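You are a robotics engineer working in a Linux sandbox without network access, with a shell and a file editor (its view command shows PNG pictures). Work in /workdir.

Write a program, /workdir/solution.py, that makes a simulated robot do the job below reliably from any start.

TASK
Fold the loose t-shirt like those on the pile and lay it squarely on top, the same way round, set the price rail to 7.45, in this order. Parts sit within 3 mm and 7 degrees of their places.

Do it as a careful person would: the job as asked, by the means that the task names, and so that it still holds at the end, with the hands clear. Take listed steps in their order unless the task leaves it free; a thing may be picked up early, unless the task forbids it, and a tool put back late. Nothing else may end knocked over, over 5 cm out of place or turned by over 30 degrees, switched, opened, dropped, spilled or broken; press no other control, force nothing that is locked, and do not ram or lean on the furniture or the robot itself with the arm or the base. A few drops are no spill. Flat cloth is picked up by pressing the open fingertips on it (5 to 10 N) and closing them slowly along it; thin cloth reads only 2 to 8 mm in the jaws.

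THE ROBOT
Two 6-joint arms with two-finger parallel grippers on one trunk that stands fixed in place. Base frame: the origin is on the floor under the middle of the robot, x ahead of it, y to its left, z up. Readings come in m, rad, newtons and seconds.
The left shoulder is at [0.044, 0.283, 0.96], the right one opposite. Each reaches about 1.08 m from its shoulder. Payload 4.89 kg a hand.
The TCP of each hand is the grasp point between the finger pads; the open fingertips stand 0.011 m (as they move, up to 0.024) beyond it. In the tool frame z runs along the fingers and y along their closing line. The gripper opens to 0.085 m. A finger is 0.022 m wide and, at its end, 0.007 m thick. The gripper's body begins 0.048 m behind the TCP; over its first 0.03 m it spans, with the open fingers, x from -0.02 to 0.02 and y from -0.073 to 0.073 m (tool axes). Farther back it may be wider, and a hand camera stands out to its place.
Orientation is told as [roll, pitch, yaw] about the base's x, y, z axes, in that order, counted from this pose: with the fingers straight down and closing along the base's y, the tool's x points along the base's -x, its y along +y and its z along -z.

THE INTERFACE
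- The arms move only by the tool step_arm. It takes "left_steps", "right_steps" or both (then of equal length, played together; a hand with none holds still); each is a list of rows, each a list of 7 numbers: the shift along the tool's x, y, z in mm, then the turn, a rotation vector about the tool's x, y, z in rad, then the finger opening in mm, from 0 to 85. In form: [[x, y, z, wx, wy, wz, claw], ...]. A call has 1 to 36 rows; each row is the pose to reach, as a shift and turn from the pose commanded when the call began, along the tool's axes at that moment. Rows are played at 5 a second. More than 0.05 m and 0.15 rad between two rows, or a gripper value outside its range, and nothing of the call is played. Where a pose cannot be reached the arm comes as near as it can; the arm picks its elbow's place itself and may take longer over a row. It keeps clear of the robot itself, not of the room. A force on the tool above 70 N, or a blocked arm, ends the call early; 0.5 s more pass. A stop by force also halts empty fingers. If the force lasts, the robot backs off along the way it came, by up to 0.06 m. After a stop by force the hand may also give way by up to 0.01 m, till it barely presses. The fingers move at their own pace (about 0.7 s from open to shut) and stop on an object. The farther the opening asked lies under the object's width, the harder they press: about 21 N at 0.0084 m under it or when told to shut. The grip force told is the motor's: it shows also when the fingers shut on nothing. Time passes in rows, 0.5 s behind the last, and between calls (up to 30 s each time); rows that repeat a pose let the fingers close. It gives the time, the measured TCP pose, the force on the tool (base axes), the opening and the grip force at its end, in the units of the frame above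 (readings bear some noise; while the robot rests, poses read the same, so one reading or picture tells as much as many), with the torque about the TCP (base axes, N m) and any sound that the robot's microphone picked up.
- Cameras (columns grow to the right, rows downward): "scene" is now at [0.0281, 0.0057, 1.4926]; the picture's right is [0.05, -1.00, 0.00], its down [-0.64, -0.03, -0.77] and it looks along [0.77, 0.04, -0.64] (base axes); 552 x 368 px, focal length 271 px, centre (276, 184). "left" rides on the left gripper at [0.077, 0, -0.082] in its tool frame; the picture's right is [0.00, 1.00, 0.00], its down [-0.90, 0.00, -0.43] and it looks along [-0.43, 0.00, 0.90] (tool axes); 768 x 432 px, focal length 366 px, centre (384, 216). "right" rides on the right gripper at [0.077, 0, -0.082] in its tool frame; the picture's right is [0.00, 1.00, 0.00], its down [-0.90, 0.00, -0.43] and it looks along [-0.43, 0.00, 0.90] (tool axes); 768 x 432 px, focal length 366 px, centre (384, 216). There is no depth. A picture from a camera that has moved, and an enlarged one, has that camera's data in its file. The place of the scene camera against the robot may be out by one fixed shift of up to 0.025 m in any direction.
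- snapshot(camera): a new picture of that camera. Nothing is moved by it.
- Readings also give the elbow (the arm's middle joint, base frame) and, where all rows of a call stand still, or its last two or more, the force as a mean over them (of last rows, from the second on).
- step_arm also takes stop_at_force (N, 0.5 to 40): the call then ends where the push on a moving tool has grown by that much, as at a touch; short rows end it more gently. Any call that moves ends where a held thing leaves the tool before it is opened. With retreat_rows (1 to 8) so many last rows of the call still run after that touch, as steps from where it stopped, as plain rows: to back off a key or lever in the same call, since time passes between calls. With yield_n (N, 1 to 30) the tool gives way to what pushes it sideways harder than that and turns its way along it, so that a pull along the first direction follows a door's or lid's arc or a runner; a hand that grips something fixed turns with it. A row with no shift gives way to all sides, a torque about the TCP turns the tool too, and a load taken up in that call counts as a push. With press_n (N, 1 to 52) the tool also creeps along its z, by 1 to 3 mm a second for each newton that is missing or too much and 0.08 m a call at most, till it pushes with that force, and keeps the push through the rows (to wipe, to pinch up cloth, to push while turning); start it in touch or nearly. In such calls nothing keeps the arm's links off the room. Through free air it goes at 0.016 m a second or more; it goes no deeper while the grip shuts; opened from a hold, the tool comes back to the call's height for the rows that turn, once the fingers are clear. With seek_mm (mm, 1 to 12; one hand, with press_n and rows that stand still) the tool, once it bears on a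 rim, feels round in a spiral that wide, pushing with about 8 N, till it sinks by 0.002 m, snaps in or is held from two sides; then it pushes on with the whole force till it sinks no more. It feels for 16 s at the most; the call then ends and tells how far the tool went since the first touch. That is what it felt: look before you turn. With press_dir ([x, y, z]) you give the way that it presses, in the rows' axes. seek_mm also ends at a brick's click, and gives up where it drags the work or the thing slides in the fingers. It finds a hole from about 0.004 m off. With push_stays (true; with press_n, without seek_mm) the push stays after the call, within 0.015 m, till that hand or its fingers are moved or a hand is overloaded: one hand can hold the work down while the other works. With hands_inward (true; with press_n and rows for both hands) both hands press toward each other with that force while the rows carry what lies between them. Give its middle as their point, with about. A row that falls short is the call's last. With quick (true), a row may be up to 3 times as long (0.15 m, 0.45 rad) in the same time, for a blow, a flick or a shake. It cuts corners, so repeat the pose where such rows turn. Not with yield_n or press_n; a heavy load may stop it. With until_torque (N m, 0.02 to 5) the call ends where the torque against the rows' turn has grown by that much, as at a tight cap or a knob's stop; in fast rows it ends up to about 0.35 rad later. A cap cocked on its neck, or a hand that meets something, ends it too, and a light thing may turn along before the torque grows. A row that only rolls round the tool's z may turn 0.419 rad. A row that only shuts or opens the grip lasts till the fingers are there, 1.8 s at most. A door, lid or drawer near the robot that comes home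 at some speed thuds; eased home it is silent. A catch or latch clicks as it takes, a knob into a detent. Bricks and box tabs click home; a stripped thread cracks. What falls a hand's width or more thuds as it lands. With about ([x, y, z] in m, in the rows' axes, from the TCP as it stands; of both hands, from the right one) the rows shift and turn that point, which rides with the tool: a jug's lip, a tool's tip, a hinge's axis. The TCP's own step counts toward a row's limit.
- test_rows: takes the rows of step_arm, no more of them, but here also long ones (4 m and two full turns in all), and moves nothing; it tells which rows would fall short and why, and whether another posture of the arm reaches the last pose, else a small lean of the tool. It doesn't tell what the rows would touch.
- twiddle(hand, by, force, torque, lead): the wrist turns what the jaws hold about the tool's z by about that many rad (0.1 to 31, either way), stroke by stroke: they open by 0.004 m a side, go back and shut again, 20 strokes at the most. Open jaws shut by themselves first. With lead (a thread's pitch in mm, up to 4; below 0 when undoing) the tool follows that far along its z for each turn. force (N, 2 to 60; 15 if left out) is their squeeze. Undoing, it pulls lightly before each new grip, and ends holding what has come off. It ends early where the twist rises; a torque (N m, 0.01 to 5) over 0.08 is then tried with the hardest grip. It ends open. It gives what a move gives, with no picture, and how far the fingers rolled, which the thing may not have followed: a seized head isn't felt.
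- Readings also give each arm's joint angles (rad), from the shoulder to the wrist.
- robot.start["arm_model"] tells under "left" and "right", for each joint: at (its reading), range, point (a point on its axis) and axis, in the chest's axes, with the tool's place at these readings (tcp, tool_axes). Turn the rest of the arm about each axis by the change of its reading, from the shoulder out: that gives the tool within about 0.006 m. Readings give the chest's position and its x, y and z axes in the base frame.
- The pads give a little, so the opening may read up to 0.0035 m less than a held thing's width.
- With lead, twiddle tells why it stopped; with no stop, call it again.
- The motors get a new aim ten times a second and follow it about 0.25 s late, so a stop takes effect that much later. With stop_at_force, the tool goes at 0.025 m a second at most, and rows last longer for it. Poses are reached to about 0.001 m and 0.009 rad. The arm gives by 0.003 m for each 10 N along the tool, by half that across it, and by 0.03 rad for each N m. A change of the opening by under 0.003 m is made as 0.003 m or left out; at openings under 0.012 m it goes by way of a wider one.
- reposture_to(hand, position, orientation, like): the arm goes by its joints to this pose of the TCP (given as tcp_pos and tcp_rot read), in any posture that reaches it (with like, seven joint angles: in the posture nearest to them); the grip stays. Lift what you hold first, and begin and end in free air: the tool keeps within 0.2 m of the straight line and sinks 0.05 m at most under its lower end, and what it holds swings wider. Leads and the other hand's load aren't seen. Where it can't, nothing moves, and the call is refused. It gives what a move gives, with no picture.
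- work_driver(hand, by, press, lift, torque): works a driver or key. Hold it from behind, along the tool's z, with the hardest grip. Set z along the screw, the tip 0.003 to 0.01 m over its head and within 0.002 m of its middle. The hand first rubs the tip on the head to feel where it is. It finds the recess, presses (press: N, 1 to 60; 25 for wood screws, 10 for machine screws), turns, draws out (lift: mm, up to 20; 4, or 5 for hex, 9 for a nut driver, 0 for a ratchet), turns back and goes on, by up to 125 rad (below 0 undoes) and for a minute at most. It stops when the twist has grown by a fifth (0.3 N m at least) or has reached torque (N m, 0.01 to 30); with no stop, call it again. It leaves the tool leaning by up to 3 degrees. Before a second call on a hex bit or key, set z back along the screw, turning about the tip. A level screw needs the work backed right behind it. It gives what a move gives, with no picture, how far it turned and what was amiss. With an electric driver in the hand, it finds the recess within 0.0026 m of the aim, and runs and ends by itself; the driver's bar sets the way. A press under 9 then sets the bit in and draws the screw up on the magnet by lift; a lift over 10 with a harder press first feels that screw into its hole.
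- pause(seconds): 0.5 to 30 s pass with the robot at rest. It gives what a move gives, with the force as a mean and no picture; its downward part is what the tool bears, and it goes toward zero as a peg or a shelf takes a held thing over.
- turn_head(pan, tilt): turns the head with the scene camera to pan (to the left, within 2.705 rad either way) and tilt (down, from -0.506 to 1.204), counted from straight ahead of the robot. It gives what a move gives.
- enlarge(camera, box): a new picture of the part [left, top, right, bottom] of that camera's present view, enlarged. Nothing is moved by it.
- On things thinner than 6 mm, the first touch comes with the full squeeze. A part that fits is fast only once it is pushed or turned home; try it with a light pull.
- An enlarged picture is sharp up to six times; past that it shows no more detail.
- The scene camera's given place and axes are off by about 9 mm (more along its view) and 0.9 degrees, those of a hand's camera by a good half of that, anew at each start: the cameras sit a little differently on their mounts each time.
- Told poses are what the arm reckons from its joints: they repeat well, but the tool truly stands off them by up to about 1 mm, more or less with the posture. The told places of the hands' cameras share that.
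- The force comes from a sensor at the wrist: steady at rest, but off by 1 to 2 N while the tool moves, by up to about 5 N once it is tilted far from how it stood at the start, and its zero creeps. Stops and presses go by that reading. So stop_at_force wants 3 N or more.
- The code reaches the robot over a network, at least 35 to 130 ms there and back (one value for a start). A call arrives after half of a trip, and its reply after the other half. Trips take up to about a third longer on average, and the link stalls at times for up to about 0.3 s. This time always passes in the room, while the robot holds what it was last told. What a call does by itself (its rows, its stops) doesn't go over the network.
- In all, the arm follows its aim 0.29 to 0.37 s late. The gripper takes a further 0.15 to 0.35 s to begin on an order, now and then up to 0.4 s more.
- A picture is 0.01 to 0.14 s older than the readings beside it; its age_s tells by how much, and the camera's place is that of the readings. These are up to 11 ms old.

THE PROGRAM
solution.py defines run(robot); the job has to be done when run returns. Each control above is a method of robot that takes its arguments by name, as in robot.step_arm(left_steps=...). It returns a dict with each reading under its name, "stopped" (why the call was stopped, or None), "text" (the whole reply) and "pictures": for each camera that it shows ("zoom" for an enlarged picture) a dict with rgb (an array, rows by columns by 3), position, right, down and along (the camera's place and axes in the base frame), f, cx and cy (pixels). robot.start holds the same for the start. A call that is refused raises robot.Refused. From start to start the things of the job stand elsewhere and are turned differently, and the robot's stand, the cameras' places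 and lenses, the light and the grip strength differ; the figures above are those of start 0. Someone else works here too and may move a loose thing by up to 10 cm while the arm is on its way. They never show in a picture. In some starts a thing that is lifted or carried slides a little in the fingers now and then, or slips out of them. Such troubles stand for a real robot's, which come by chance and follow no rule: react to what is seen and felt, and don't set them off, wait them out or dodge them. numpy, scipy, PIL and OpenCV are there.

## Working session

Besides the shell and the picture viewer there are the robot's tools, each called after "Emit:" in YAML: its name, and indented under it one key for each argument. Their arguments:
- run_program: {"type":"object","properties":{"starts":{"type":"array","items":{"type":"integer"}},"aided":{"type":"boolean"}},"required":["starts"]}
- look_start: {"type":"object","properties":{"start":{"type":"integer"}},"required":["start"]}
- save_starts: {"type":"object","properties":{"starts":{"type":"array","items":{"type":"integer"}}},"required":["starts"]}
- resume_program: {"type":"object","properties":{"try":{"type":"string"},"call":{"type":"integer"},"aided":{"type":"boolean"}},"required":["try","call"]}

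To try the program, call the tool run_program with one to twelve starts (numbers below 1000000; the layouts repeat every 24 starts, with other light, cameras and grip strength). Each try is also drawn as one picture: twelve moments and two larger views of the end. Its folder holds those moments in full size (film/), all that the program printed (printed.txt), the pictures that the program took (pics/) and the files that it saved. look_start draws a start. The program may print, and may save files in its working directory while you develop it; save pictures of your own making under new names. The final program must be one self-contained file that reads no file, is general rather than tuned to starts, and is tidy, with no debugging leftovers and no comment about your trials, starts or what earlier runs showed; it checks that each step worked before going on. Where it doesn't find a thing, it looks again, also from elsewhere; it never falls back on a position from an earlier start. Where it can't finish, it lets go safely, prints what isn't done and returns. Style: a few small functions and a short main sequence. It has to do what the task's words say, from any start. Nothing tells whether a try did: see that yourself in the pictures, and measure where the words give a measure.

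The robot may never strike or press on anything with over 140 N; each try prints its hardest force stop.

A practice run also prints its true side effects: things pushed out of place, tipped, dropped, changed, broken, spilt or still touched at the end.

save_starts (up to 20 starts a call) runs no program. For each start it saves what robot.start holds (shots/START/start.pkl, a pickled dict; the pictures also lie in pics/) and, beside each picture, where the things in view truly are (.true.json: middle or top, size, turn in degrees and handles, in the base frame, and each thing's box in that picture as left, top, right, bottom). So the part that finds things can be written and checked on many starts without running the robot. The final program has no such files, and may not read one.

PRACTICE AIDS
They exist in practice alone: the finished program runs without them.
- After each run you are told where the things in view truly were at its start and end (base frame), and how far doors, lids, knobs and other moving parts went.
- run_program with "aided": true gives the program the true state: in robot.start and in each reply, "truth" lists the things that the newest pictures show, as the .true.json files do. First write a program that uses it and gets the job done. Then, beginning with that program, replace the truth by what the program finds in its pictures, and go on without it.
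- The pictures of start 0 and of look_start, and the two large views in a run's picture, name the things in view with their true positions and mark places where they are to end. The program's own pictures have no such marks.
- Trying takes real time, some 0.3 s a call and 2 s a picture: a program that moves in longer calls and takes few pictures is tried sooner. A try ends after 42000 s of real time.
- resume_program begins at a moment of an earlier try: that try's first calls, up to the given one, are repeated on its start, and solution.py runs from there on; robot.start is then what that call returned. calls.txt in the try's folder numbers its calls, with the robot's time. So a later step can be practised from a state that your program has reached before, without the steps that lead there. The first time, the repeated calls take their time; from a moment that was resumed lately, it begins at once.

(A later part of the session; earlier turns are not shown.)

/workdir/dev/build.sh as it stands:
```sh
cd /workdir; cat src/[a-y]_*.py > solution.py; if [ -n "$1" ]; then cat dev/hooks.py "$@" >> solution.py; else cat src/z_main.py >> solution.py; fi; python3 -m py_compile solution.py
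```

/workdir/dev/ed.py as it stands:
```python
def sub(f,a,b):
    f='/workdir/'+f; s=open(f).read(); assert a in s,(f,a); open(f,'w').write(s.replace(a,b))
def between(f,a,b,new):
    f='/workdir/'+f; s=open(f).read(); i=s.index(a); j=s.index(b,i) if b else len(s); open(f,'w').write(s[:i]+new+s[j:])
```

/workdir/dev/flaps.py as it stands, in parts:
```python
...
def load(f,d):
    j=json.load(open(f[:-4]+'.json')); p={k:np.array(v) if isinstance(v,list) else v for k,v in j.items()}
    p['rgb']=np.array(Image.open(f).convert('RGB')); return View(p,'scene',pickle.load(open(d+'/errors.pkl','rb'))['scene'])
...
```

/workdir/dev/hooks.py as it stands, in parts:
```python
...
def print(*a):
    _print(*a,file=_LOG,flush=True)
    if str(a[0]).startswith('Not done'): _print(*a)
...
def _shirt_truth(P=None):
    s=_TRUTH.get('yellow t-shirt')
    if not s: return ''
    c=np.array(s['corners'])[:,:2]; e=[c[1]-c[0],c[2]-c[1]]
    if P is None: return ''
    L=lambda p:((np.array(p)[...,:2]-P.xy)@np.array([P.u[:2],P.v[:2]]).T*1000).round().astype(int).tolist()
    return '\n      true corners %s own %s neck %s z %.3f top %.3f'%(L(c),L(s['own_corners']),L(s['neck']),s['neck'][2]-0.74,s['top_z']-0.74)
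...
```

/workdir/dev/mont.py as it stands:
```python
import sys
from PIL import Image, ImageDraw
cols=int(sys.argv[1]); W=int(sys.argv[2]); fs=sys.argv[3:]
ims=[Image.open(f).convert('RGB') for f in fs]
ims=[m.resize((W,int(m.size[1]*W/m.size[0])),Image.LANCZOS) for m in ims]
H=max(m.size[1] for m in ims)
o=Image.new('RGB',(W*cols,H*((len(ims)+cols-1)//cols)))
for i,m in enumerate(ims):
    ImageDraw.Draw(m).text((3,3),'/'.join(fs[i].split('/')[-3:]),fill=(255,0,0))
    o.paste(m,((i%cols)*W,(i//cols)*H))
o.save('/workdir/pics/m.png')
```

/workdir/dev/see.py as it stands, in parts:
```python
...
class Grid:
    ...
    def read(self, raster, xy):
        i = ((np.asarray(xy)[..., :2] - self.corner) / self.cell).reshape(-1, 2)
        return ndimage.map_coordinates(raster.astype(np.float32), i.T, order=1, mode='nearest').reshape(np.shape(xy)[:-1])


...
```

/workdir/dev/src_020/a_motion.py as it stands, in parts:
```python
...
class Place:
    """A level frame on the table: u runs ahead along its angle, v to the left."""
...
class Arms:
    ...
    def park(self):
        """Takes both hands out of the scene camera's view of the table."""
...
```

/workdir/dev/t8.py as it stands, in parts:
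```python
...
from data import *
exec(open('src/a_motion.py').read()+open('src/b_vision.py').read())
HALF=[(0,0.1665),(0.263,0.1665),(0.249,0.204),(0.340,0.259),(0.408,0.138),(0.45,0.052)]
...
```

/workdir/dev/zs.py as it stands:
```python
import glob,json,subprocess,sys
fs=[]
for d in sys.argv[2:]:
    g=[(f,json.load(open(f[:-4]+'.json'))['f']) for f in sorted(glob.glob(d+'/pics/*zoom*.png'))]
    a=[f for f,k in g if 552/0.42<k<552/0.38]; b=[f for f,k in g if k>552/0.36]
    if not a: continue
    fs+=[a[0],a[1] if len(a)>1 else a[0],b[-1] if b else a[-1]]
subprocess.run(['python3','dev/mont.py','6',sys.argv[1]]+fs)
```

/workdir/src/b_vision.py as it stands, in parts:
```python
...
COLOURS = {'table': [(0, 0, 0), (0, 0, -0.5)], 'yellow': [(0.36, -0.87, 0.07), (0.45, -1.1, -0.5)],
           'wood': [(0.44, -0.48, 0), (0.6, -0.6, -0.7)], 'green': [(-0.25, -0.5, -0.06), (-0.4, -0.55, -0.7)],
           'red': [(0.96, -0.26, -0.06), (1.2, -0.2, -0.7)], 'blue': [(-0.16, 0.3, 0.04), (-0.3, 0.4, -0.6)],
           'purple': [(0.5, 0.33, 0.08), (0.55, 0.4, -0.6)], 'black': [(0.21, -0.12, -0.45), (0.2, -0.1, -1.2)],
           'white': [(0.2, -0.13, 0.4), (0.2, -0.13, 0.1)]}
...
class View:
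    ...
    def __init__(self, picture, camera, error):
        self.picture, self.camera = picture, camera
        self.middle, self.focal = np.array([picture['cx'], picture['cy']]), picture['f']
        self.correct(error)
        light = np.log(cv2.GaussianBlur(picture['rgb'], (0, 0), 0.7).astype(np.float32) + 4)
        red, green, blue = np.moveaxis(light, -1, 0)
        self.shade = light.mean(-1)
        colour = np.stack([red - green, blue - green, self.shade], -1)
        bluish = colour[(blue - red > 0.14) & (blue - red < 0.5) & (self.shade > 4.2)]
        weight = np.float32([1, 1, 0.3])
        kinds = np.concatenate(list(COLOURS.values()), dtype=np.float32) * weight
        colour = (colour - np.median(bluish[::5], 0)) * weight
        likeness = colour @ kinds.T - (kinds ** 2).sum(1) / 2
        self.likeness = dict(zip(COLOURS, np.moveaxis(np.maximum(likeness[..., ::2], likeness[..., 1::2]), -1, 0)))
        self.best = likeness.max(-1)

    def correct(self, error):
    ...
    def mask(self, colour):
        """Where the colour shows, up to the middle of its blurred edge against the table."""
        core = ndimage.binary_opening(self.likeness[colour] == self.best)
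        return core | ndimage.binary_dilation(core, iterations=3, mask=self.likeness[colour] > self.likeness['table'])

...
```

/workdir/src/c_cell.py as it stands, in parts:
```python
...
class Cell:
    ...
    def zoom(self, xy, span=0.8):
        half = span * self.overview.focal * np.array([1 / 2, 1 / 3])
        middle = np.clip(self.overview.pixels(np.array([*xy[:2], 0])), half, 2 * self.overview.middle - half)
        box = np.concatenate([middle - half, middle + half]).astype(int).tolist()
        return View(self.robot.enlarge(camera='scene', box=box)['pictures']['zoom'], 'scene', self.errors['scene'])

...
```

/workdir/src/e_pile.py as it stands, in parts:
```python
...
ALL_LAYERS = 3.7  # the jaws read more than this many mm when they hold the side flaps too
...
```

Emit:
run_program:
  starts: [1032,1034,1035,1036,1039,1040,1045,1046,1047,1051]

```text
start 1032: the program ran to its end; ended at 460 s after 250 calls; force stops 0; side effects: none; picture: runs/045_start1032/film.png
truly, at the start (base frame, m): yellow t-shirt middle [0.864, 0.236, 0.742], its own corners (two of the hem, then the upper outer ends) [[0.639, 0.061, 0.742], [0.627, 0.394, 0.742], [0.97, 0.492, 0.743], [0.988, -0.012, 0.743]], the middle of its top edge [1.067, 0.243, 0.742], 100% lying open; price rail middle [0.727, -0.258, 0.753], turned -89.0 degrees; green pound tile middle [0.725, -0.429, 0.766], turned 48.0 degrees; red seven tile middle [0.65, -0.094, 0.766], turned -138.0 degrees; black point tile middle [0.646, -0.343, 0.766], turned -120.0 degrees; blue four tile middle [0.689, 0.025, 0.766], turned 173.0 degrees; purple five tile middle [0.644, -0.275, 0.766], turned 133.0 degrees
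truly, at the end (base frame, m): yellow t-shirt middle [0.946, -0.204, 0.795], its own corners (two of the hem, then the upper outer ends) [[1.0, -0.111, 0.788], [1.046, -0.222, 0.785], [0.988, -0.175, 0.787], [1.008, -0.202, 0.799]], the middle of its top edge [1.055, -0.159, 0.783], 29% lying open; price rail middle [0.726, -0.26, 0.753], turned -89.0 degrees; green pound tile middle [0.724, -0.185, 0.779], turned 91.0 degrees; red seven tile middle [0.725, -0.223, 0.779], turned -89.0 degrees; black point tile middle [0.726, -0.26, 0.779], turned -89.0 degrees; blue four tile middle [0.727, -0.299, 0.779], turned -89.0 degrees; purple five tile middle [0.727, -0.337, 0.779], turned -89.0 degrees; blue seed tube middle [0.736, -0.85, 0.769], turned -90.0 degrees; soil tamper middle [0.803, -0.85, 0.775], turned -90.0 degrees

start 1034: the program ran to its end; ended at 526 s after 281 calls; force stops 0; side effects: none; picture: runs/045_start1034/film.png
truly, at the start (base frame, m): yellow t-shirt middle [0.891, 0.198, 0.742], its own corners (two of the hem, then the upper outer ends) [[0.657, 0.035, 0.742], [0.662, 0.368, 0.742], [1.01, 0.448, 0.743], [1.002, -0.057, 0.743]], the middle of its top edge [1.094, 0.194, 0.742], 100% lying open; price rail middle [0.715, -0.324, 0.753], turned -97.0 degrees; green pound tile middle [0.675, -0.054, 0.766], turned -147.0 degrees; red seven tile middle [0.695, -0.152, 0.766], turned 82.0 degrees; black point tile middle [0.653, -0.463, 0.766], turned 44.0 degrees; blue four tile middle [0.631, -0.044, 0.766], turned 72.0 degrees; purple five tile middle [0.649, -0.337, 0.766], turned -95.0 degrees
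truly, at the end (base frame, m): yellow t-shirt middle [1.015, -0.23, 0.796], its own corners (two of the hem, then the upper outer ends) [[1.08, -0.163, 0.799], [1.084, -0.248, 0.791], [1.069, -0.221, 0.794], [1.073, -0.252, 0.803]], the middle of its top edge [1.137, -0.22, 0.783], 29% lying open; price rail middle [0.712, -0.324, 0.753], turned -96.0 degrees; green pound tile middle [0.72, -0.249, 0.779], turned -96.0 degrees; red seven tile middle [0.716, -0.287, 0.779], turned 84.0 degrees; black point tile middle [0.712, -0.325, 0.779], turned 84.0 degrees; blue four tile middle [0.708, -0.362, 0.779], turned 84.0 degrees; purple five tile middle [0.704, -0.399, 0.779], turned -96.0 degrees; blue seed tube middle [0.736, -0.9, 0.769], turned -90.0 degrees

start 1035: the program ran to its end; ended at 580 s after 301 calls; force stops 0; side effects: none; picture: runs/045_start1035/film.png
truly, at the start (base frame, m): yellow t-shirt middle [0.959, 0.345, 0.742], its own corners (two of the hem, then the upper outer ends) [[0.709, 0.207, 0.742], [0.749, 0.538, 0.742], [1.104, 0.582, 0.743], [1.043, 0.081, 0.743]], the middle of its top edge [1.161, 0.32, 0.742], 100% lying open; price rail middle [0.77, -0.16, 0.753], turned -90.0 degrees; green pound tile middle [0.691, -0.195, 0.766], turned 0.0 degrees; red seven tile middle [0.714, -0.028, 0.766], turned -56.0 degrees; black point tile middle [0.698, -0.274, 0.766], turned -115.0 degrees; blue four tile middle [0.707, -0.133, 0.766], turned -127.0 degrees; purple five tile middle [0.811, 0.099, 0.766], turned -137.0 degrees; folded yellow t-shirt middle [0.98, -0.108, 0.771], turned -108.0 degrees
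truly, at the end (base frame, m): yellow t-shirt middle [0.975, -0.125, 0.794], its own corners (two of the hem, then the upper outer ends) [[1.045, -0.064, 0.794], [1.044, -0.158, 0.785], [1.047, -0.151, 0.788], [1.038, -0.102, 0.787]], the middle of its top edge [1.099, -0.135, 0.777], 29% lying open; price rail middle [0.768, -0.154, 0.753], turned -90.0 degrees; green pound tile middle [0.768, -0.078, 0.779], turned 90.0 degrees; red seven tile middle [0.768, -0.115, 0.779], turned 90.0 degrees; black point tile middle [0.769, -0.153, 0.779], turned -90.0 degrees; blue four tile middle [0.768, -0.191, 0.779], turned -90.0 degrees; purple five tile middle [0.769, -0.229, 0.779], turned -90.0 degrees; blue seed tube middle [0.786, -0.75, 0.769], turned -90.0 degrees; dust blower middle [0.786, -0.816, 0.782], turned -90.0 degrees; soil tamper middle [0.853, -0.75, 0.775], turned -90.0 degrees; purple seed tube middle [0.719, -0.882, 0.769], turned -90.0 degrees; yellow seed tube middle [0.853, -0.816, 0.769], turned -90.0 degrees; red seed tube middle [0.786, -0.882, 0.769], turned -90.0 degrees

start 1036: the program ran to its end; ended at 422 s after 228 calls; force stops 0; side effects: none; picture: runs/045_start1036/film.png
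truly, at the start (base frame, m): yellow t-shirt middle [0.87, 0.229, 0.742], its own corners (two of the hem, then the upper outer ends) [[0.641, 0.059, 0.742], [0.636, 0.392, 0.742], [0.981, 0.483, 0.743], [0.989, -0.022, 0.743]], the middle of its top edge [1.073, 0.232, 0.742], 100% lying open; price rail middle [0.699, -0.239, 0.753], turned -87.0 degrees; green pound tile middle [0.635, -0.165, 0.766], turned 38.0 degrees; red seven tile middle [0.624, -0.299, 0.766], turned -43.0 degrees; black point tile middle [0.667, -0.406, 0.766], turned -137.0 degrees; blue four tile middle [0.664, -0.105, 0.766], turned 39.0 degrees; purple five tile middle [0.619, -0.372, 0.766], turned 88.0 degrees
truly, at the end (base frame, m): yellow t-shirt middle [0.903, -0.224, 0.794], its own corners (two of the hem, then the upper outer ends) [[1.0, -0.157, 0.788], [0.987, -0.25, 0.797], [0.962, -0.235, 0.792], [0.95, -0.241, 0.801]], the middle of its top edge [1.021, -0.227, 0.783], 29% lying open; price rail middle [0.699, -0.239, 0.753], turned -87.0 degrees; green pound tile middle [0.695, -0.163, 0.779], turned 93.0 degrees; red seven tile middle [0.697, -0.201, 0.779], turned 93.0 degrees; black point tile middle [0.699, -0.238, 0.779], turned -87.0 degrees; blue four tile middle [0.701, -0.276, 0.779], turned 93.0 degrees; purple five tile middle [0.702, -0.315, 0.779], turned 93.0 degrees; blue seed tube middle [0.736, -0.85, 0.769], turned -90.0 degrees; soil tamper middle [0.803, -0.85, 0.775], turned -90.0 degrees

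start 1039: the program ran to its end; ended at 562 s after 293 calls; force stops 0; side effects: none; picture: runs/045_start1039/film.png
truly, at the start (base frame, m): yellow t-shirt middle [0.887, 0.335, 0.742], its own corners (two of the hem, then the upper outer ends) [[0.652, 0.174, 0.742], [0.66, 0.507, 0.742], [1.008, 0.585, 0.743], [0.996, 0.081, 0.743]], the middle of its top edge [1.09, 0.331, 0.742], 100% lying open; price rail middle [0.691, -0.182, 0.753], turned -93.0 degrees; green pound tile middle [0.771, -0.358, 0.766], turned -25.0 degrees; red seven tile middle [0.721, 0.081, 0.766], turned -142.0 degrees; black point tile middle [0.622, 0.152, 0.766], turned 20.0 degrees; blue four tile middle [0.636, -0.095, 0.766], turned 95.0 degrees; purple five tile middle [0.787, 0.082, 0.766], turned -117.0 degrees; folded yellow t-shirt middle [0.922, -0.1, 0.771], turned -93.0 degrees; folded yellow t-shirt middle [0.92, -0.1, 0.75], turned -96.0 degrees
truly, at the end (base frame, m): yellow t-shirt middle [0.914, -0.103, 0.796], its own corners (two of the hem, then the upper outer ends) [[0.99, -0.061, 0.789], [0.993, -0.139, 0.791], [0.976, -0.123, 0.794], [0.971, -0.103, 0.802]], the middle of its top edge [1.033, -0.107, 0.783], 29% lying open; price rail middle [0.692, -0.18, 0.753], turned -93.0 degrees; green pound tile middle [0.697, -0.104, 0.779], turned 87.0 degrees; red seven tile middle [0.695, -0.142, 0.779], turned -93.0 degrees; black point tile middle [0.692, -0.18, 0.779], turned 87.0 degrees; blue four tile middle [0.69, -0.218, 0.779], turned 87.0 degrees; purple five tile middle [0.689, -0.256, 0.779], turned -93.0 degrees; blue seed tube middle [0.736, -0.75, 0.769], turned -90.0 degrees; soil tamper middle [0.803, -0.75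, 0.775], turned -90.0 degrees; dust blower middle [0.736, -0.816, 0.782], turned -90.0 degrees; purple seed tube middle [0.669, -0.882, 0.769], turned -90.0 degrees; yellow seed tube middle [0.803, -0.816, 0.769], turned -90.0 degrees; red seed tube middle [0.736, -0.882, 0.769], turned -90.0 degrees

start 1040: the program ran to its end; ended at 554 s after 305 calls; force stops 0; side effects: none; picture: runs/045_start1040/film.png
truly, at the start (base frame, m): yellow t-shirt middle [0.87, 0.253, 0.742], its own corners (two of the hem, then the upper outer ends) [[0.645, 0.077, 0.742], [0.632, 0.41, 0.742], [0.975, 0.51, 0.743], [0.995, 0.005, 0.743]], the middle of its top edge [1.073, 0.261, 0.742], 100% lying open; price rail middle [0.704, -0.263, 0.753], turned -90.0 degrees; green pound tile middle [0.645, -0.245, 0.766], turned -99.0 degrees; red seven tile middle [0.788, -0.01, 0.766], turned -168.0 degrees; black point tile middle [0.816, -0.098, 0.766], turned 73.0 degrees; blue four tile middle [0.653, -0.083, 0.766], turned 175.0 degrees; purple five tile middle [0.747, -0.12, 0.766], turned 167.0 degrees; folded yellow t-shirt middle [0.915, -0.29, 0.771], turned -75.0 degrees
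truly, at the end (base frame, m): yellow t-shirt middle [0.915, -0.296, 0.795], its own corners (two of the hem, then the upper outer ends) [[0.997, -0.209, 0.793], [0.998, -0.307, 0.792], [0.966, -0.285, 0.787], [0.97, -0.303, 0.805]], the middle of its top edge [1.028, -0.277, 0.783], 30% lying open; price rail middle [0.706, -0.263, 0.753], turned -91.0 degrees; green pound tile middle [0.708, -0.186, 0.779], turned -91.0 degrees; red seven tile middle [0.707, -0.224, 0.779], turned -91.0 degrees; black point tile middle [0.707, -0.262, 0.779], turned 89.0 degrees; blue four tile middle [0.706, -0.3, 0.779], turned -91.0 degrees; purple five tile middle [0.704, -0.338, 0.779], turned -91.0 degrees; blue seed tube middle [0.736, -0.85, 0.769], turned -90.0 degrees; soil tamper middle [0.803, -0.85, 0.775], turned -90.0 degrees

start 1045: the program ran to its end; ended at 433 s after 235 calls; force stops 0; side effects: none; picture: runs/045_start1045/film.png
truly, at the start (base frame, m): yellow t-shirt middle [0.874, 0.231, 0.742], its own corners (two of the hem, then the upper outer ends) [[0.67, 0.031, 0.742], [0.62, 0.36, 0.742], [0.949, 0.498, 0.743], [1.026, -0.001, 0.743]], the middle of its top edge [1.074, 0.262, 0.742], 100% lying open; price rail middle [0.72, -0.26, 0.753], turned -90.0 degrees; green pound tile middle [0.654, -0.213, 0.766], turned -124.0 degrees; red seven tile middle [0.671, -0.123, 0.766], turned -55.0 degrees; black point tile middle [0.713, -0.069, 0.766], turned -19.0 degrees; blue four tile middle [0.682, -0.394, 0.766], turned -34.0 degrees; purple five tile middle [0.619, -0.337, 0.766], turned 92.0 degrees
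truly, at the end (base frame, m): yellow t-shirt middle [0.97, -0.209, 0.795], its own corners (two of the hem, then the upper outer ends) [[1.074, -0.146, 0.787], [1.046, -0.248, 0.793], [1.02, -0.219, 0.789], [1.013, -0.227, 0.799]], the middle of its top edge [1.085, -0.231, 0.783], 29% lying open; price rail middle [0.72, -0.263, 0.753], turned -90.0 degrees; green pound tile middle [0.72, -0.187, 0.779], turned -91.0 degrees; red seven tile middle [0.72, -0.225, 0.779], turned 90.0 degrees; black point tile middle [0.72, -0.263, 0.779], turned 90.0 degrees; blue four tile middle [0.72, -0.301, 0.779], turned 90.0 degrees; purple five tile middle [0.72, -0.339, 0.779], turned 89.0 degrees; blue seed tube middle [0.736, -0.85, 0.769], turned -90.0 degrees; soil tamper middle [0.803, -0.85, 0.775], turned -90.0 degrees

start 1046: the program ran to its end; ended at 535 s after 279 calls; force stops 0; side effects: none; picture: runs/045_start1046/film.png
truly, at the start (base frame, m): yellow t-shirt middle [0.885, 0.231, 0.742], its own corners (two of the hem, then the upper outer ends) [[0.665, 0.05, 0.742], [0.643, 0.382, 0.742], [0.984, 0.49, 0.743], [1.016, -0.013, 0.743]], the middle of its top edge [1.088, 0.244, 0.742], 100% lying open; price rail middle [0.72, -0.26, 0.753], turned -90.0 degrees; green pound tile middle [0.65, -0.386, 0.766], turned -94.0 degrees; red seven tile middle [0.656, -0.08, 0.766], turned 16.0 degrees; black point tile middle [0.75, -0.045, 0.766], turned 49.0 degrees; blue four tile middle [0.628, -0.189, 0.766], turned -151.0 degrees; purple five tile middle [0.805, -0.057, 0.766], turned 89.0 degrees
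truly, at the end (base frame, m): yellow t-shirt middle [0.963, -0.223, 0.796], its own corners (two of the hem, then the upper outer ends) [[1.041, -0.144, 0.787], [1.054, -0.232, 0.795], [1.009, -0.206, 0.797], [1.01, -0.229, 0.803]], the middle of its top edge [1.071, -0.201, 0.783], 29% lying open; price rail middle [0.718, -0.259, 0.753], turned -90.0 degrees; green pound tile middle [0.718, -0.182, 0.779], turned -90.0 degrees; red seven tile middle [0.717, -0.22, 0.779], turned 89.0 degrees; black point tile middle [0.718, -0.259, 0.779], turned 90.0 degrees; blue four tile middle [0.717, -0.297, 0.779], turned -91.0 degrees; purple five tile middle [0.717, -0.334, 0.779], turned 91.0 degrees; blue seed tube middle [0.736, -0.85, 0.769], turned -90.0 degrees; soil tamper middle [0.803, -0.85, 0.775], turned -90.0 degrees

start 1047: the program ran to its end; ended at 520 s after 262 calls; force stops 0; side effects: none; picture: runs/045_start1047/film.png
truly, at the start (base frame, m): yellow t-shirt middle [0.874, 0.31, 0.742], its own corners (two of the hem, then the upper outer ends) [[0.643, 0.143, 0.742], [0.643, 0.476, 0.742], [0.989, 0.562, 0.743], [0.989, 0.057, 0.743]], the middle of its top edge [1.077, 0.31, 0.742], 100% lying open; price rail middle [0.719, -0.158, 0.753], turned -86.0 degrees; green pound tile middle [0.641, -0.233, 0.766], turned -137.0 degrees; red seven tile middle [0.731, 0.126, 0.766], turned 157.0 degrees; black point tile middle [0.698, -0.352, 0.766], turned -158.0 degrees; blue four tile middle [0.651, -0.133, 0.766], turned 21.0 degrees; purple five tile middle [0.78, 0.065, 0.766], turned -86.0 degrees; folded yellow t-shirt middle [0.923, -0.113, 0.771], turned -87.0 degrees; folded yellow t-shirt middle [0.923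, -0.108, 0.75], turned -89.0 degrees
truly, at the end (base frame, m): yellow t-shirt middle [0.909, -0.116, 0.796], its own corners (two of the hem, then the upper outer ends) [[0.993, -0.06, 0.789], [0.993, -0.138, 0.789], [0.952, -0.103, 0.796], [0.962, -0.13, 0.81]], the middle of its top edge [1.024, -0.116, 0.783], 29% lying open; price rail middle [0.718, -0.155, 0.753], turned -87.0 degrees; green pound tile middle [0.714, -0.079, 0.779], turned -87.0 degrees; red seven tile middle [0.717, -0.118, 0.779], turned -87.0 degrees; black point tile middle [0.718, -0.156, 0.779], turned -87.0 degrees; blue four tile middle [0.721, -0.193, 0.779], turned 94.0 degrees; purple five tile middle [0.723, -0.231, 0.779], turned -87.0 degrees; blue seed tube middle [0.736, -0.75, 0.769], turned -90.0 degrees; soil tamper middle [0.803, -0.75, 0.775], turned -90.0 degrees; dust blower middle [0.736, -0.816, 0.782], turned -90.0 degrees; purple seed tube middle [0.669, -0.882, 0.769], turned -90.0 degrees; yellow seed tube middle [0.803, -0.816, 0.769], turned -90.0 degrees; red seed tube middle [0.736, -0.882, 0.769], turned -90.0 degrees

start 1051: the program ran to its end; ended at 589 s after 313 calls; force stops 0; side effects: none; picture: runs/045_start1051/film.png
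truly, at the start (base frame, m): yellow t-shirt middle [0.963, 0.315, 0.742], its own corners (two of the hem, then the upper outer ends) [[0.711, 0.182, 0.742], [0.757, 0.512, 0.742], [1.112, 0.549, 0.743], [1.042, 0.049, 0.743]], the middle of its top edge [1.164, 0.287, 0.742], 100% lying open; price rail middle [0.762, -0.227, 0.753], turned -96.0 degrees; green pound tile middle [0.681, -0.164, 0.766], turned -146.0 degrees; red seven tile middle [0.732, 0.049, 0.766], turned -17.0 degrees; black point tile middle [0.721, -0.018, 0.766], turned -178.0 degrees; blue four tile middle [0.825, -0.391, 0.766], turned -132.0 degrees; purple five tile middle [0.782, -0.016, 0.766], turned 28.0 degrees
truly, at the end (base frame, m): yellow t-shirt middle [0.982, -0.221, 0.796], its own corners (two of the hem, then the upper outer ends) [[1.07, -0.169, 0.79], [1.044, -0.252, 0.787], [1.048, -0.246, 0.789], [1.042, -0.234, 0.803]], the middle of its top edge [1.1, -0.234, 0.783], 29% lying open; price rail middle [0.758, -0.225, 0.753], turned -96.0 degrees; green pound tile middle [0.765, -0.149, 0.779], turned -96.0 degrees; red seven tile middle [0.761, -0.187, 0.779], turned 85.0 degrees; black point tile middle [0.758, -0.225, 0.779], turned -95.0 degrees; blue four tile middle [0.754, -0.263, 0.779], turned -95.0 degrees; purple five tile middle [0.751, -0.3, 0.779], turned 85.0 degrees; blue seed tube middle [0.786, -0.8, 0.769], turned -90.0 degrees; dust blower middle [0.786, -0.866, 0.782], turned -90.0 degrees; soil tamper middle [0.853, -0.8, 0.775], turned -90.0 degrees
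```

```bash
cd /workdir; python3 dev/zs.py 280 runs/045*; cat > dev/sm.sh <<'E'
# sm.sh dirs: one line per try
for d in "$@"; do echo ${d#runs/} $(grep -B1 lay_on_pile $d/log.txt | grep holds | cut -d' ' -f5,6) $(grep -o "sticks_out -> ......" $d/log.txt) pinches $(grep -c holds_cloth $d/log.txt) $(grep -c "holds_cloth -> False" $d/log.txt) seatfail $(grep -c "seat_tile -> False" $d/log.txt) takefail $(grep -c "TAKE FAILED" $d/log.txt) lying $(grep -c toward_top $d/log.txt) fish $(grep -c fish_out $d/log.txt) moved $(grep -c "CLOTH MOVED" $d/log.txt) $(grep -o "rss.*" $d/log.txt | tail -1); done
E
bash dev/sm.sh runs/045*
```

```text
045_start1032 4.8 4.8 sticks_out -> 0.0087 pinches 6 0 seatfail 0 takefail 0 lying 0 fish 0 moved 0 rss 286
045_start1034 4.9 6.1 sticks_out -> 0.0067 pinches 6 0 seatfail 0 takefail 0 lying 0 fish 0 moved 0 rss 287
045_start1035 4.0 5.2 sticks_out -> 0.0106 pinches 6 0 seatfail 0 takefail 0 lying 0 fish 0 moved 0 rss 290
045_start1036 5.2 5.2 sticks_out -> 0.0119 pinches 6 0 seatfail 0 takefail 0 lying 0 fish 0 moved 0 rss 265
045_start1039 5.6 4.3 sticks_out -> 0.0075 pinches 6 0 seatfail 0 takefail 0 lying 0 fish 0 moved 0 rss 301
045_start1040 5.0 5.6 sticks_out -> 0.0090 pinches 6 0 seatfail 0 takefail 0 lying 0 fish 0 moved 0 rss 287
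045_start1045 4.5 5.1 sticks_out -> 0.0148 pinches 6 0 seatfail 0 takefail 0 lying 0 fish 0 moved 0 rss 265
045_start1046 5.1 4.9 sticks_out -> 0.0143 pinches 6 0 seatfail 0 takefail 0 lying 0 fish 0 moved 0 rss 288
045_start1047 4.7 5.1 sticks_out -> 0.0145 pinches 6 0 seatfail 0 takefail 0 lying 0 fish 0 moved 0 rss 301
045_start1051 5.2 4.7 sticks_out -> 0.0118 pinches 6 0 seatfail 0 takefail 0 lying 0 fish 0 moved 0 rss 288
```

View /workdir/pics/m.png

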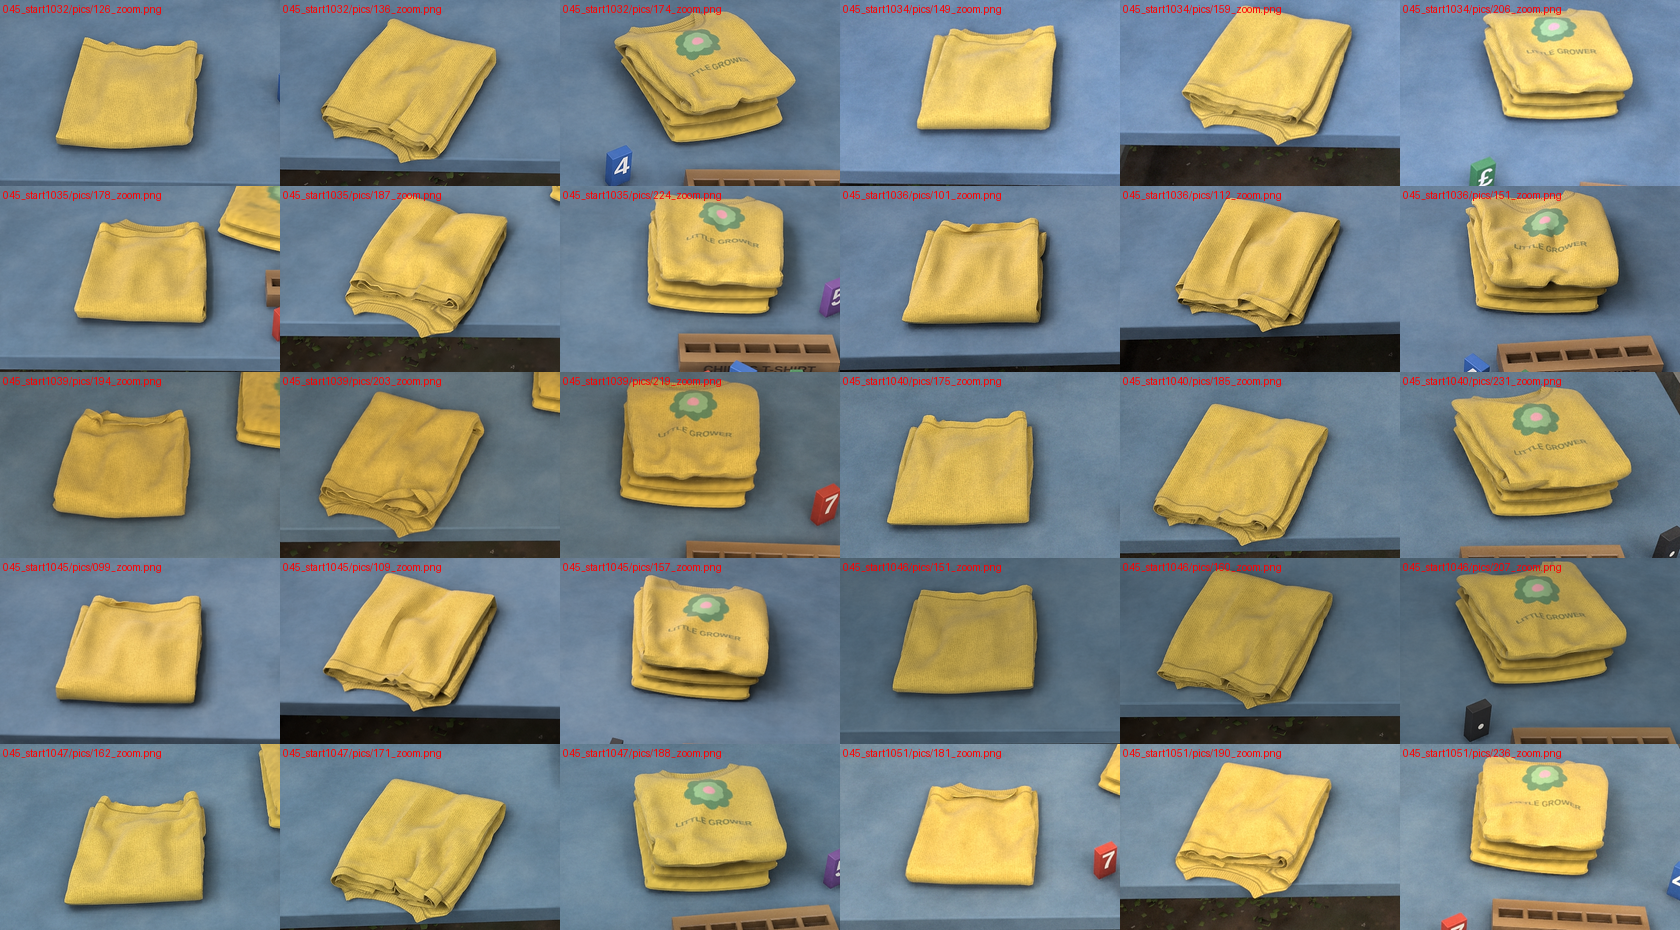

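```bash
cd /workdir; bash dev/sm.sh runs/036* | cut -c10-140; grep -H "home_in.*None" runs/0{27,36,45}*/log.txt | cut -c6-70; grep -H "set_down.* w [0-9]\.[0-9] " runs/0{36,45}*/log.txt | cut -c6-150;  grep -H "set_down.*short by 0.0[2-9]" runs/0{36,45}*/log.txt | cut -c6-150; cat dev/main_shirt.py
```

```text
1009 4.8 4.8 sticks_out -> 0.0079 pinches 5 0 seatfail 1 takefail 0 lying 0 fish 0 moved 0
1010 2.9 2.4 sticks_out -> 0.0261 pinches 5 0 seatfail 0 takefail 0 lying 0 fish 0 moved 0
1011 pinches 3 0 seatfail 1 takefail 0 lying 3 fish 1 moved 0
1016 3.3 2.6 sticks_out -> 0.0217 pinches 5 0 seatfail 0 takefail 0 lying 0 fish 0 moved 0
1017 4.8 4.8 sticks_out -> 0.0133 pinches 5 0 seatfail 0 takefail 0 lying 0 fish 0 moved 0
1018 4.8 4.0 sticks_out -> 0.0139 pinches 5 0 seatfail 0 takefail 0 lying 0 fish 0 moved 0
1019 4.3 5.0 sticks_out -> 0.0155 pinches 5 0 seatfail 0 takefail 0 lying 0 fish 0 moved 0
1020 3.2 3.2 sticks_out -> 0.0095 pinches 5 0 seatfail 0 takefail 0 lying 0 fish 0 moved 0
1023 pinches 0 0 seatfail 0 takefail 0 lying 0 fish 0 moved 0
1024 4.8 3.9 sticks_out -> 0.0045 pinches 5 0 seatfail 1 takefail 0 lying 0 fish 1 moved 0
1025 4.5 4.8 sticks_out -> 0.0147 pinches 5 0 seatfail 0 takefail 0 lying 0 fish 0 moved 0
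1026 4.9 5.3 sticks_out -> 0.0099 pinches 5 0 seatfail 0 takefail 0 lying 0 fish 0 moved 0
# ---------------------------------------------------------------- the job

def attempt(cell, what, step, *arguments):
    """Runs a step; where it can't be finished, lets go and says so."""
    try:
        step(cell, *arguments)
    except (Failed, cell.robot.Refused) as reason:
        cell.arms.let_go()
        print(f'Not done: {what} ({reason}).')


def run(robot):
    try:
        cell = Cell(robot)
        pockets = plan_pockets(cell)
    except (Failed, robot.Refused) as reason:
        print(f'Not done: the shirt and the price ({reason}).')
        return
    attempt(cell, 'folding the shirt onto the pile', stack_shirt)
    cell.arms.park()
```

```bash
cd /workdir; for s in 1009 1024; do echo $s; grep -B2 -A4 "seat_tile -> False" runs/036_start$s/log.txt | cut -c1-135; done; grep -A14 "Not done" runs/036_start1011/log.txt | cut -c1-125
```

```text
1009
   set_down right [ 0.694 -0.218  0.046] short by 0.0189 [0.8, -0.7, 1.2] w 14.7 (right hand): the force on the tool changed
  NOT ARRIVED t=566 stopped in row 5 (right hand): it sank and bears again, or is held fro {'press_n': 5, 'seek_mm': 4} right want [ 0.
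seat_tile -> False t=566 foot 0.0209 w 14.7
   set_down right [0.678 0.028 0.033] short by 0.0080 [0.4, 0.6, 1.9] w 14.7 (right hand): the force on the tool changed
home_in purple -> up 0.8mm (0.633 -0.063 -43.7) t=590 
   set_down right [ 0.697 -0.178  0.046] short by 0.0102 [1.0, 0.2, 0.7] w 14.7 (right hand): the force on the tool changed
seat_tile -> True t=614 foot 0.0173 w 14.7
1024
home_in purple -> up 1.3mm (0.736 -0.390 71.9) t=633 
  NOT ARRIVED t=642 stopped in row 6 (right hand): the held thing left the tool; the comma {} right want [ 0.752 -0.142  0.13 ] got [ 0
seat_tile -> False t=642 foot 0.0826 w 6.0
unseated -> ['black', 'purple'] t=647 
   set_down right [0.68  0.034 0.004] short by 0.0089 [-1.2, -0.6, 1.8] w 14.7  (right hand): the force on the tool change
fish_out black -> None t=713 
home_in purple -> up 0.8mm (0.739 -0.351 62.1) t=731 
Not done: folding the shirt onto the pile (the pile is not back in its place).
home_in green -> up 1.3mm (0.691 -0.195 1.2) t=566 
   set_down right [ 0.77  -0.084  0.046] short by 0.0058 [-0.4, -0.9, 0.9] w 14.8 (right hand): the force on the tool changed
seat_tile -> True t=587 foot 0.0188 w 14.8
home_in red -> up 1.6mm (0.690 -0.080 119.1) t=602 
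   set_down right [ 0.77  -0.122  0.046] short by -0.0047 [-0.1, -0.6, 0.6] w 14.8  (right hand): the force on the tool chang
seat_tile -> True t=624 foot 0.0083 w 14.8
home_in black -> up 1.7mm (0.698 -0.275 65.8) t=641 
   set_down right [ 0.769 -0.159  0.046] short by -0.0040 [-0.1, -0.9, 1.2] w 14.8  (right hand): the force on the tool chang
seat_tile -> True t=664 foot 0.0090 w 14.8
home_in blue -> up 0.8mm (0.707 -0.133 53.3) t=681 
   set_down right [ 0.769 -0.184  0.046] short by 0.0078 [0.9, -1.7, 2.4] w 14.8  (right hand): the force on the tool change
seat_tile -> False t=721 foot 0.0201 w 14.8
   set_down right [ 0.73  -0.33   0.033] short by 0.0067 [0.1, -0.6, 0.8] w 14.8 (right hand): the force on the tool changed
home_in purple -> up 0.6mm (0.871 -0.278 120.9) t=745 
```

```bash
cd /workdir; cat > dev/mv.py <<'E'
import sys,re,glob,json,numpy as np
for d in sys.argv[1:]:
    s=int(d.split('start')[1]); log=open(d+'/log.txt').read()
    T={t['name']:t for f in glob.glob(f'/workdir/shots/{s%24}/pics/*scene*.true.json') for t in json.load(open(f))['things']}
    out=[]
    for c in('green','red','black','blue','purple'):
        m=re.search(r'home_in '+c+r' -> \S+ \S+ \((\S+) (\S+)',log); t=[v for k,v in T.items() if k.startswith(c) and 'tile' in k]
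        if m and t:
            e=np.linalg.norm(np.array(m.groups(),float)-t[0]['centre'][:2])
            if e>0.005 and t[0]['centre'][1]<0.04: out.append((c,round(e,3),t[0]['centre'][:2],m.groups()))
    m=re.search(r'find_shirt -> open \S+ \((\S+) (\S+)',log)
    if m:
        e=np.linalg.norm(np.array(m.groups(),float)-np.mean(T['yellow t-shirt']['own_corners'][:2],0)[:2])
        if e>0.008: out.append(('shirt',round(e,3)))
    if out: print(d,out)
E
python3 dev/mv.py runs/0{23,27,36,45}*
```

```text
(no output)
```

```bash
cd /workdir; python3 - <<'E'
import sys; sys.path.insert(0,'dev')
from ed import *
sub('src/b_vision.py',"""        self.likeness = dict(zip(COLOURS, np.moveaxis(np.maximum(likeness[..., ::2], likeness[..., 1::2]), -1, 0)))
        self.best = likeness.max(-1)
""","""        likeness = np.moveaxis(np.maximum(likeness[..., ::2], likeness[..., 1::2]), -1, 0)
        self.likeliest = dict(zip(COLOURS, likeness == likeness.max(0)))
        self.beats_table = dict(zip(COLOURS, likeness > likeness[0]))
""")
sub('src/b_vision.py',"binary_opening(self.likeness[colour] == self.best)","binary_opening(self.likeliest[colour])")
sub('src/b_vision.py',"mask=self.likeness[colour] > self.likeness['table'])","mask=self.beats_table[colour])")
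E
cat > dev/g11.py <<'E'
_lay=lay_on_pile; _n=[0]
def lay_on_pile(cell,packet,pile,last_try):
    global ALL_LAYERS
    _n[0]+=1; ALL_LAYERS=3.7
    if cell.near_edge<0.62 and pile.xy[1]<-0.09 and _n[0]==1:
        if pile.angle>radians(8): print('FAKE thin'); ALL_LAYERS=99
        else: print('FAKE stale pile'); pile=Place(pile.xy+[-0.02,0.05],pile.angle)
    r=_lay(cell,packet,pile,last_try)
    if r:
        cell.arms.park(); cell.zoom(pile.xy,0.35); print('LAID',_shirt_truth(pile))
    return r
E
cat dev/main_shirt.py >> dev/g11.py; bash dev/build.sh dev/g11.py
```

```text
(no output)
```

Emit:
run_program:
  starts: [1056,1063,1066,1069,1071,1072]
  aided: true

```text
start 1056: the program ran to its end; ended at 319 s after 157 calls; force stops 0; side effects: none; picture: runs/046_start1056/film.png
truly, at the start (base frame, m): yellow t-shirt middle [0.864, 0.236, 0.742], its own corners (two of the hem, then the upper outer ends) [[0.639, 0.061, 0.742], [0.627, 0.394, 0.742], [0.97, 0.492, 0.743], [0.988, -0.012, 0.743]], the middle of its top edge [1.067, 0.243, 0.742], 100% lying open; price rail middle [0.727, -0.258, 0.753], turned -89.0 degrees; green pound tile middle [0.725, -0.429, 0.766], turned 48.0 degrees; red seven tile middle [0.65, -0.094, 0.766], turned -138.0 degrees; black point tile middle [0.646, -0.343, 0.766], turned -120.0 degrees; blue four tile middle [0.689, 0.025, 0.766], turned 173.0 degrees; purple five tile middle [0.644, -0.275, 0.766], turned 133.0 degrees; folded yellow t-shirt middle [0.948, -0.196, 0.771], turned -59.0 degrees; folded yellow t-shirt middle [0.944, -0.198, 0.75], turned -61.0 degrees
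truly, at the end (base frame, m): yellow t-shirt middle [0.936, -0.204, 0.795], its own corners (two of the hem, then the upper outer ends) [[1.007, -0.145, 0.786], [1.021, -0.222, 0.793], [0.982, -0.202, 0.796], [0.99, -0.189, 0.803]], the middle of its top edge [1.051, -0.175, 0.783], 29% lying open; price rail middle [0.727, -0.258, 0.753], turned -89.0 degrees; green pound tile middle [0.725, -0.429, 0.766], turned 48.0 degrees; red seven tile middle [0.65, -0.094, 0.766], turned -138.0 degrees; black point tile middle [0.646, -0.343, 0.766], turned -120.0 degrees; blue four tile middle [0.753, -0.071, 0.766], turned 120.0 degrees; purple five tile middle [0.644, -0.275, 0.766], turned 133.0 degrees; blue seed tube middle [0.736, -0.85, 0.769], turned -90.0 degrees; soil tamper middle [0.803, -0.85, 0.775], turned -90.0 degrees

start 1063: the program ran to its end; ended at 382 s after 185 calls; force stops 0; side effects: none; picture: runs/046_start1063/film.png
truly, at the start (base frame, m): yellow t-shirt middle [0.887, 0.335, 0.742], its own corners (two of the hem, then the upper outer ends) [[0.652, 0.174, 0.742], [0.66, 0.507, 0.742], [1.008, 0.585, 0.743], [0.996, 0.081, 0.743]], the middle of its top edge [1.09, 0.331, 0.742], 100% lying open; price rail middle [0.691, -0.182, 0.753], turned -93.0 degrees; green pound tile middle [0.771, -0.358, 0.766], turned -25.0 degrees; red seven tile middle [0.721, 0.081, 0.766], turned -142.0 degrees; black point tile middle [0.622, 0.152, 0.766], turned 20.0 degrees; blue four tile middle [0.636, -0.095, 0.766], turned 95.0 degrees; purple five tile middle [0.787, 0.082, 0.766], turned -117.0 degrees
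truly, at the end (base frame, m): yellow t-shirt middle [0.795, 0.163, 0.76], its own corners (two of the hem, then the upper outer ends) [[0.763, 0.227, 0.742], [0.72, 0.153, 0.746], [0.745, 0.178, 0.757], [0.765, 0.192, 0.748]], the middle of its top edge [0.767, 0.175, 0.742], 20% lying open; price rail middle [0.691, -0.182, 0.753], turned -93.0 degrees; green pound tile middle [0.771, -0.358, 0.766], turned -25.0 degrees; red seven tile middle [0.786, -0.27, 0.766], turned 120.0 degrees; black point tile middle [0.681, -0.336, 0.766], turned -60.0 degrees; blue four tile middle [0.636, -0.095, 0.766], turned 95.0 degrees; purple five tile middle [0.875, -0.347, 0.766], turned 120.0 degrees; blue seed tube middle [0.736, -0.75, 0.769], turned -90.0 degrees; dust blower middle [0.736, -0.816, 0.782], turned -90.0 degrees; soil tamper middle [0.803, -0.75, 0.775], turned -90.0 degrees; purple seed tube middle [0.669, -0.882, 0.769], turned -90.0 degrees; yellow seed tube middle [0.803, -0.816, 0.769], turned -90.0 degrees; red seed tube middle [0.736, -0.882, 0.769], turned -90.0 degrees
Not done: folding the shirt onto the pile (the shirt does not lie in a shape that can be folded).

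start 1066: the program ran to its end; ended at 489 s after 244 calls; force stops 0; side effects: none; picture: runs/046_start1066/film.png
truly, at the start (base frame, m): yellow t-shirt middle [0.923, 0.347, 0.742], its own corners (two of the hem, then the upper outer ends) [[0.668, 0.218, 0.742], [0.721, 0.547, 0.742], [1.076, 0.578, 0.743], [0.996, 0.08, 0.742]], the middle of its top edge [1.123, 0.315, 0.742], 100% lying open; price rail middle [0.763, -0.166, 0.753], turned -90.0 degrees; green pound tile middle [0.702, -0.129, 0.766], turned 102.0 degrees; red seven tile middle [0.713, 0.069, 0.766], turned 101.0 degrees; black point tile middle [0.792, 0.025, 0.766], turned -130.0 degrees; blue four tile middle [0.853, 0.121, 0.766], turned 116.0 degrees; purple five tile middle [0.745, -0.013, 0.766], turned -91.0 degrees
truly, at the end (base frame, m): yellow t-shirt middle [0.943, -0.149, 0.796], its own corners (two of the hem, then the upper outer ends) [[1.005, -0.078, 0.793], [1.002, -0.168, 0.789], [0.997, -0.145, 0.788], [1.009, -0.14, 0.793]], the middle of its top edge [1.067, -0.123, 0.781], 31% lying open; price rail middle [0.763, -0.166, 0.753], turned -90.0 degrees; green pound tile middle [0.702, -0.129, 0.766], turned 102.0 degrees; red seven tile middle [0.689, -0.072, 0.766], turned -60.0 degrees; black point tile middle [0.693, -0.191, 0.766], turned 120.0 degrees; blue four tile middle [0.729, -0.312, 0.766], turned -60.0 degrees; purple five tile middle [0.845, -0.315, 0.766], turned 120.0 degrees; blue seed tube middle [0.786, -0.75, 0.769], turned -90.0 degrees; dust blower middle [0.786, -0.816, 0.782], turned -90.0 degrees; soil tamper middle [0.853, -0.75, 0.775], turned -90.0 degrees; purple seed tube middle [0.719, -0.882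, 0.769], turned -90.0 degrees; yellow seed tube middle [0.853, -0.816, 0.769], turned -90.0 degrees

start 1069: the program ran to its end; ended at 253 s after 128 calls; force stops 0; side effects: none; picture: runs/046_start1069/film.png
truly, at the start (base frame, m): yellow t-shirt middle [0.874, 0.231, 0.742], its own corners (two of the hem, then the upper outer ends) [[0.67, 0.031, 0.742], [0.62, 0.36, 0.742], [0.95, 0.497, 0.743], [1.026, -0.002, 0.743]], the middle of its top edge [1.075, 0.261, 0.742], 100% lying open; price rail middle [0.72, -0.26, 0.753], turned -90.0 degrees; green pound tile middle [0.654, -0.214, 0.766], turned -124.0 degrees; red seven tile middle [0.671, -0.124, 0.766], turned -55.0 degrees; black point tile middle [0.713, -0.07, 0.766], turned -19.0 degrees; blue four tile middle [0.682, -0.394, 0.766], turned -34.0 degrees; purple five tile middle [0.619, -0.338, 0.766], turned 92.0 degrees; folded yellow t-shirt middle [0.985, -0.203, 0.771], turned -105.0 degrees; folded yellow t-shirt middle [0.983, -0.201, 0.75], turned -108.0 degrees
truly, at the end (base frame, m): yellow t-shirt middle [0.983, -0.207, 0.795], its own corners (two of the hem, then the upper outer ends) [[1.083, -0.162, 0.791], [1.061, -0.254, 0.796], [1.033, -0.22, 0.794], [1.028, -0.229, 0.804]], the middle of its top edge [1.096, -0.232, 0.783], 30% lying open; price rail middle [0.72, -0.26, 0.753], turned -90.0 degrees; green pound tile middle [0.654, -0.214, 0.766], turned -124.0 degrees; red seven tile middle [0.671, -0.124, 0.766], turned -55.0 degrees; black point tile middle [0.713, -0.07, 0.766], turned -19.0 degrees; blue four tile middle [0.682, -0.394, 0.766], turned -34.0 degrees; purple five tile middle [0.619, -0.338, 0.766], turned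 92.0 degrees; blue seed tube middle [0.736, -0.85, 0.769], turned -90.0 degrees; soil tamper middle [0.803, -0.85, 0.775], turned -90.0 degrees

start 1071: the program ran to its end; ended at 419 s after 214 calls; force stops 0; side effects: none; picture: runs/046_start1071/film.png
truly, at the start (base frame, m): yellow t-shirt middle [0.874, 0.31, 0.742], its own corners (two of the hem, then the upper outer ends) [[0.643, 0.143, 0.742], [0.643, 0.476, 0.742], [0.989, 0.562, 0.743], [0.989, 0.057, 0.743]], the middle of its top edge [1.077, 0.31, 0.742], 100% lying open; price rail middle [0.719, -0.158, 0.753], turned -86.0 degrees; green pound tile middle [0.641, -0.233, 0.766], turned -137.0 degrees; red seven tile middle [0.731, 0.126, 0.766], turned 157.0 degrees; black point tile middle [0.698, -0.352, 0.766], turned -158.0 degrees; blue four tile middle [0.651, -0.133, 0.766], turned 21.0 degrees; purple five tile middle [0.78, 0.065, 0.766], turned -86.0 degrees
truly, at the end (base frame, m): yellow t-shirt middle [0.916, -0.117, 0.797], its own corners (two of the hem, then the upper outer ends) [[0.989, -0.044, 0.789], [0.962, -0.147, 0.783], [1.004, -0.179, 0.783], [0.964, -0.101, 0.803]], the middle of its top edge [1.03, -0.107, 0.783], 29% lying open; price rail middle [0.719, -0.158, 0.753], turned -86.0 degrees; green pound tile middle [0.641, -0.233, 0.766], turned -137.0 degrees; red seven tile middle [0.641, -0.072, 0.766], turned -61.0 degrees; black point tile middle [0.698, -0.352, 0.766], turned -158.0 degrees; blue four tile middle [0.651, -0.133, 0.766], turned 21.0 degrees; purple five tile middle [0.823, -0.281, 0.766], turned 120.0 degrees; blue seed tube middle [0.736, -0.75, 0.769], turned -90.0 degrees; dust blower middle [0.736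, -0.816, 0.782], turned -90.0 degrees; soil tamper middle [0.803, -0.75, 0.775], turned -90.0 degrees; purple seed tube middle [0.669, -0.882, 0.769], turned -90.0 degrees; yellow seed tube middle [0.803, -0.816, 0.769], turned -90.0 degrees; red seed tube middle [0.736, -0.882, 0.769], turned -90.0 degrees

start 1072: the program ran to its end; ended at 424 s after 215 calls; force stops 0; side effects: none; picture: runs/046_start1072/film.png
truly, at the start (base frame, m): yellow t-shirt middle [0.874, 0.31, 0.742], its own corners (two of the hem, then the upper outer ends) [[0.643, 0.143, 0.742], [0.643, 0.476, 0.742], [0.989, 0.562, 0.743], [0.989, 0.057, 0.743]], the middle of its top edge [1.077, 0.31, 0.742], 100% lying open; price rail middle [0.719, -0.143, 0.753], turned -86.0 degrees; green pound tile middle [0.778, 0.112, 0.766], turned 104.0 degrees; red seven tile middle [0.627, 0.052, 0.766], turned 86.0 degrees; black point tile middle [0.723, -0.312, 0.766], turned 127.0 degrees; blue four tile middle [0.756, 0.031, 0.766], turned 62.0 degrees; purple five tile middle [0.737, -0.389, 0.766], turned -108.0 degrees
truly, at the end (base frame, m): yellow t-shirt middle [0.97, -0.134, 0.794], its own corners (two of the hem, then the upper outer ends) [[1.054, -0.076, 0.793], [1.056, -0.145, 0.794], [1.023, -0.119, 0.79], [1.005, -0.128, 0.796]], the middle of its top edge [1.087, -0.112, 0.783], 29% lying open; price rail middle [0.719, -0.143, 0.753], turned -86.0 degrees; green pound tile middle [0.644, -0.08, 0.766], turned -60.0 degrees; red seven tile middle [0.646, -0.141, 0.766], turned -60.0 degrees; black point tile middle [0.723, -0.312, 0.766], turned 127.0 degrees; blue four tile middle [0.651, -0.21, 0.766], turned -60.0 degrees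; purple five tile middle [0.737, -0.389, 0.766], turned -108.0 degrees; blue seed tube middle [0.736, -0.75, 0.769], turned -90.0 degrees; soil tamper middle [0.803, -0.75, 0.775], turned -90.0 degrees; dust blower middle [0.736, -0.816, 0.782], turned -90.0 degrees; purple seed tube middle [0.669, -0.882, 0.769], turned -90.0 degrees; yellow seed tube middle [0.803, -0.816, 0.769], turned -90.0 degrees; red seed tube middle [0.736, -0.882, 0.769], turned -90.0 degrees
```

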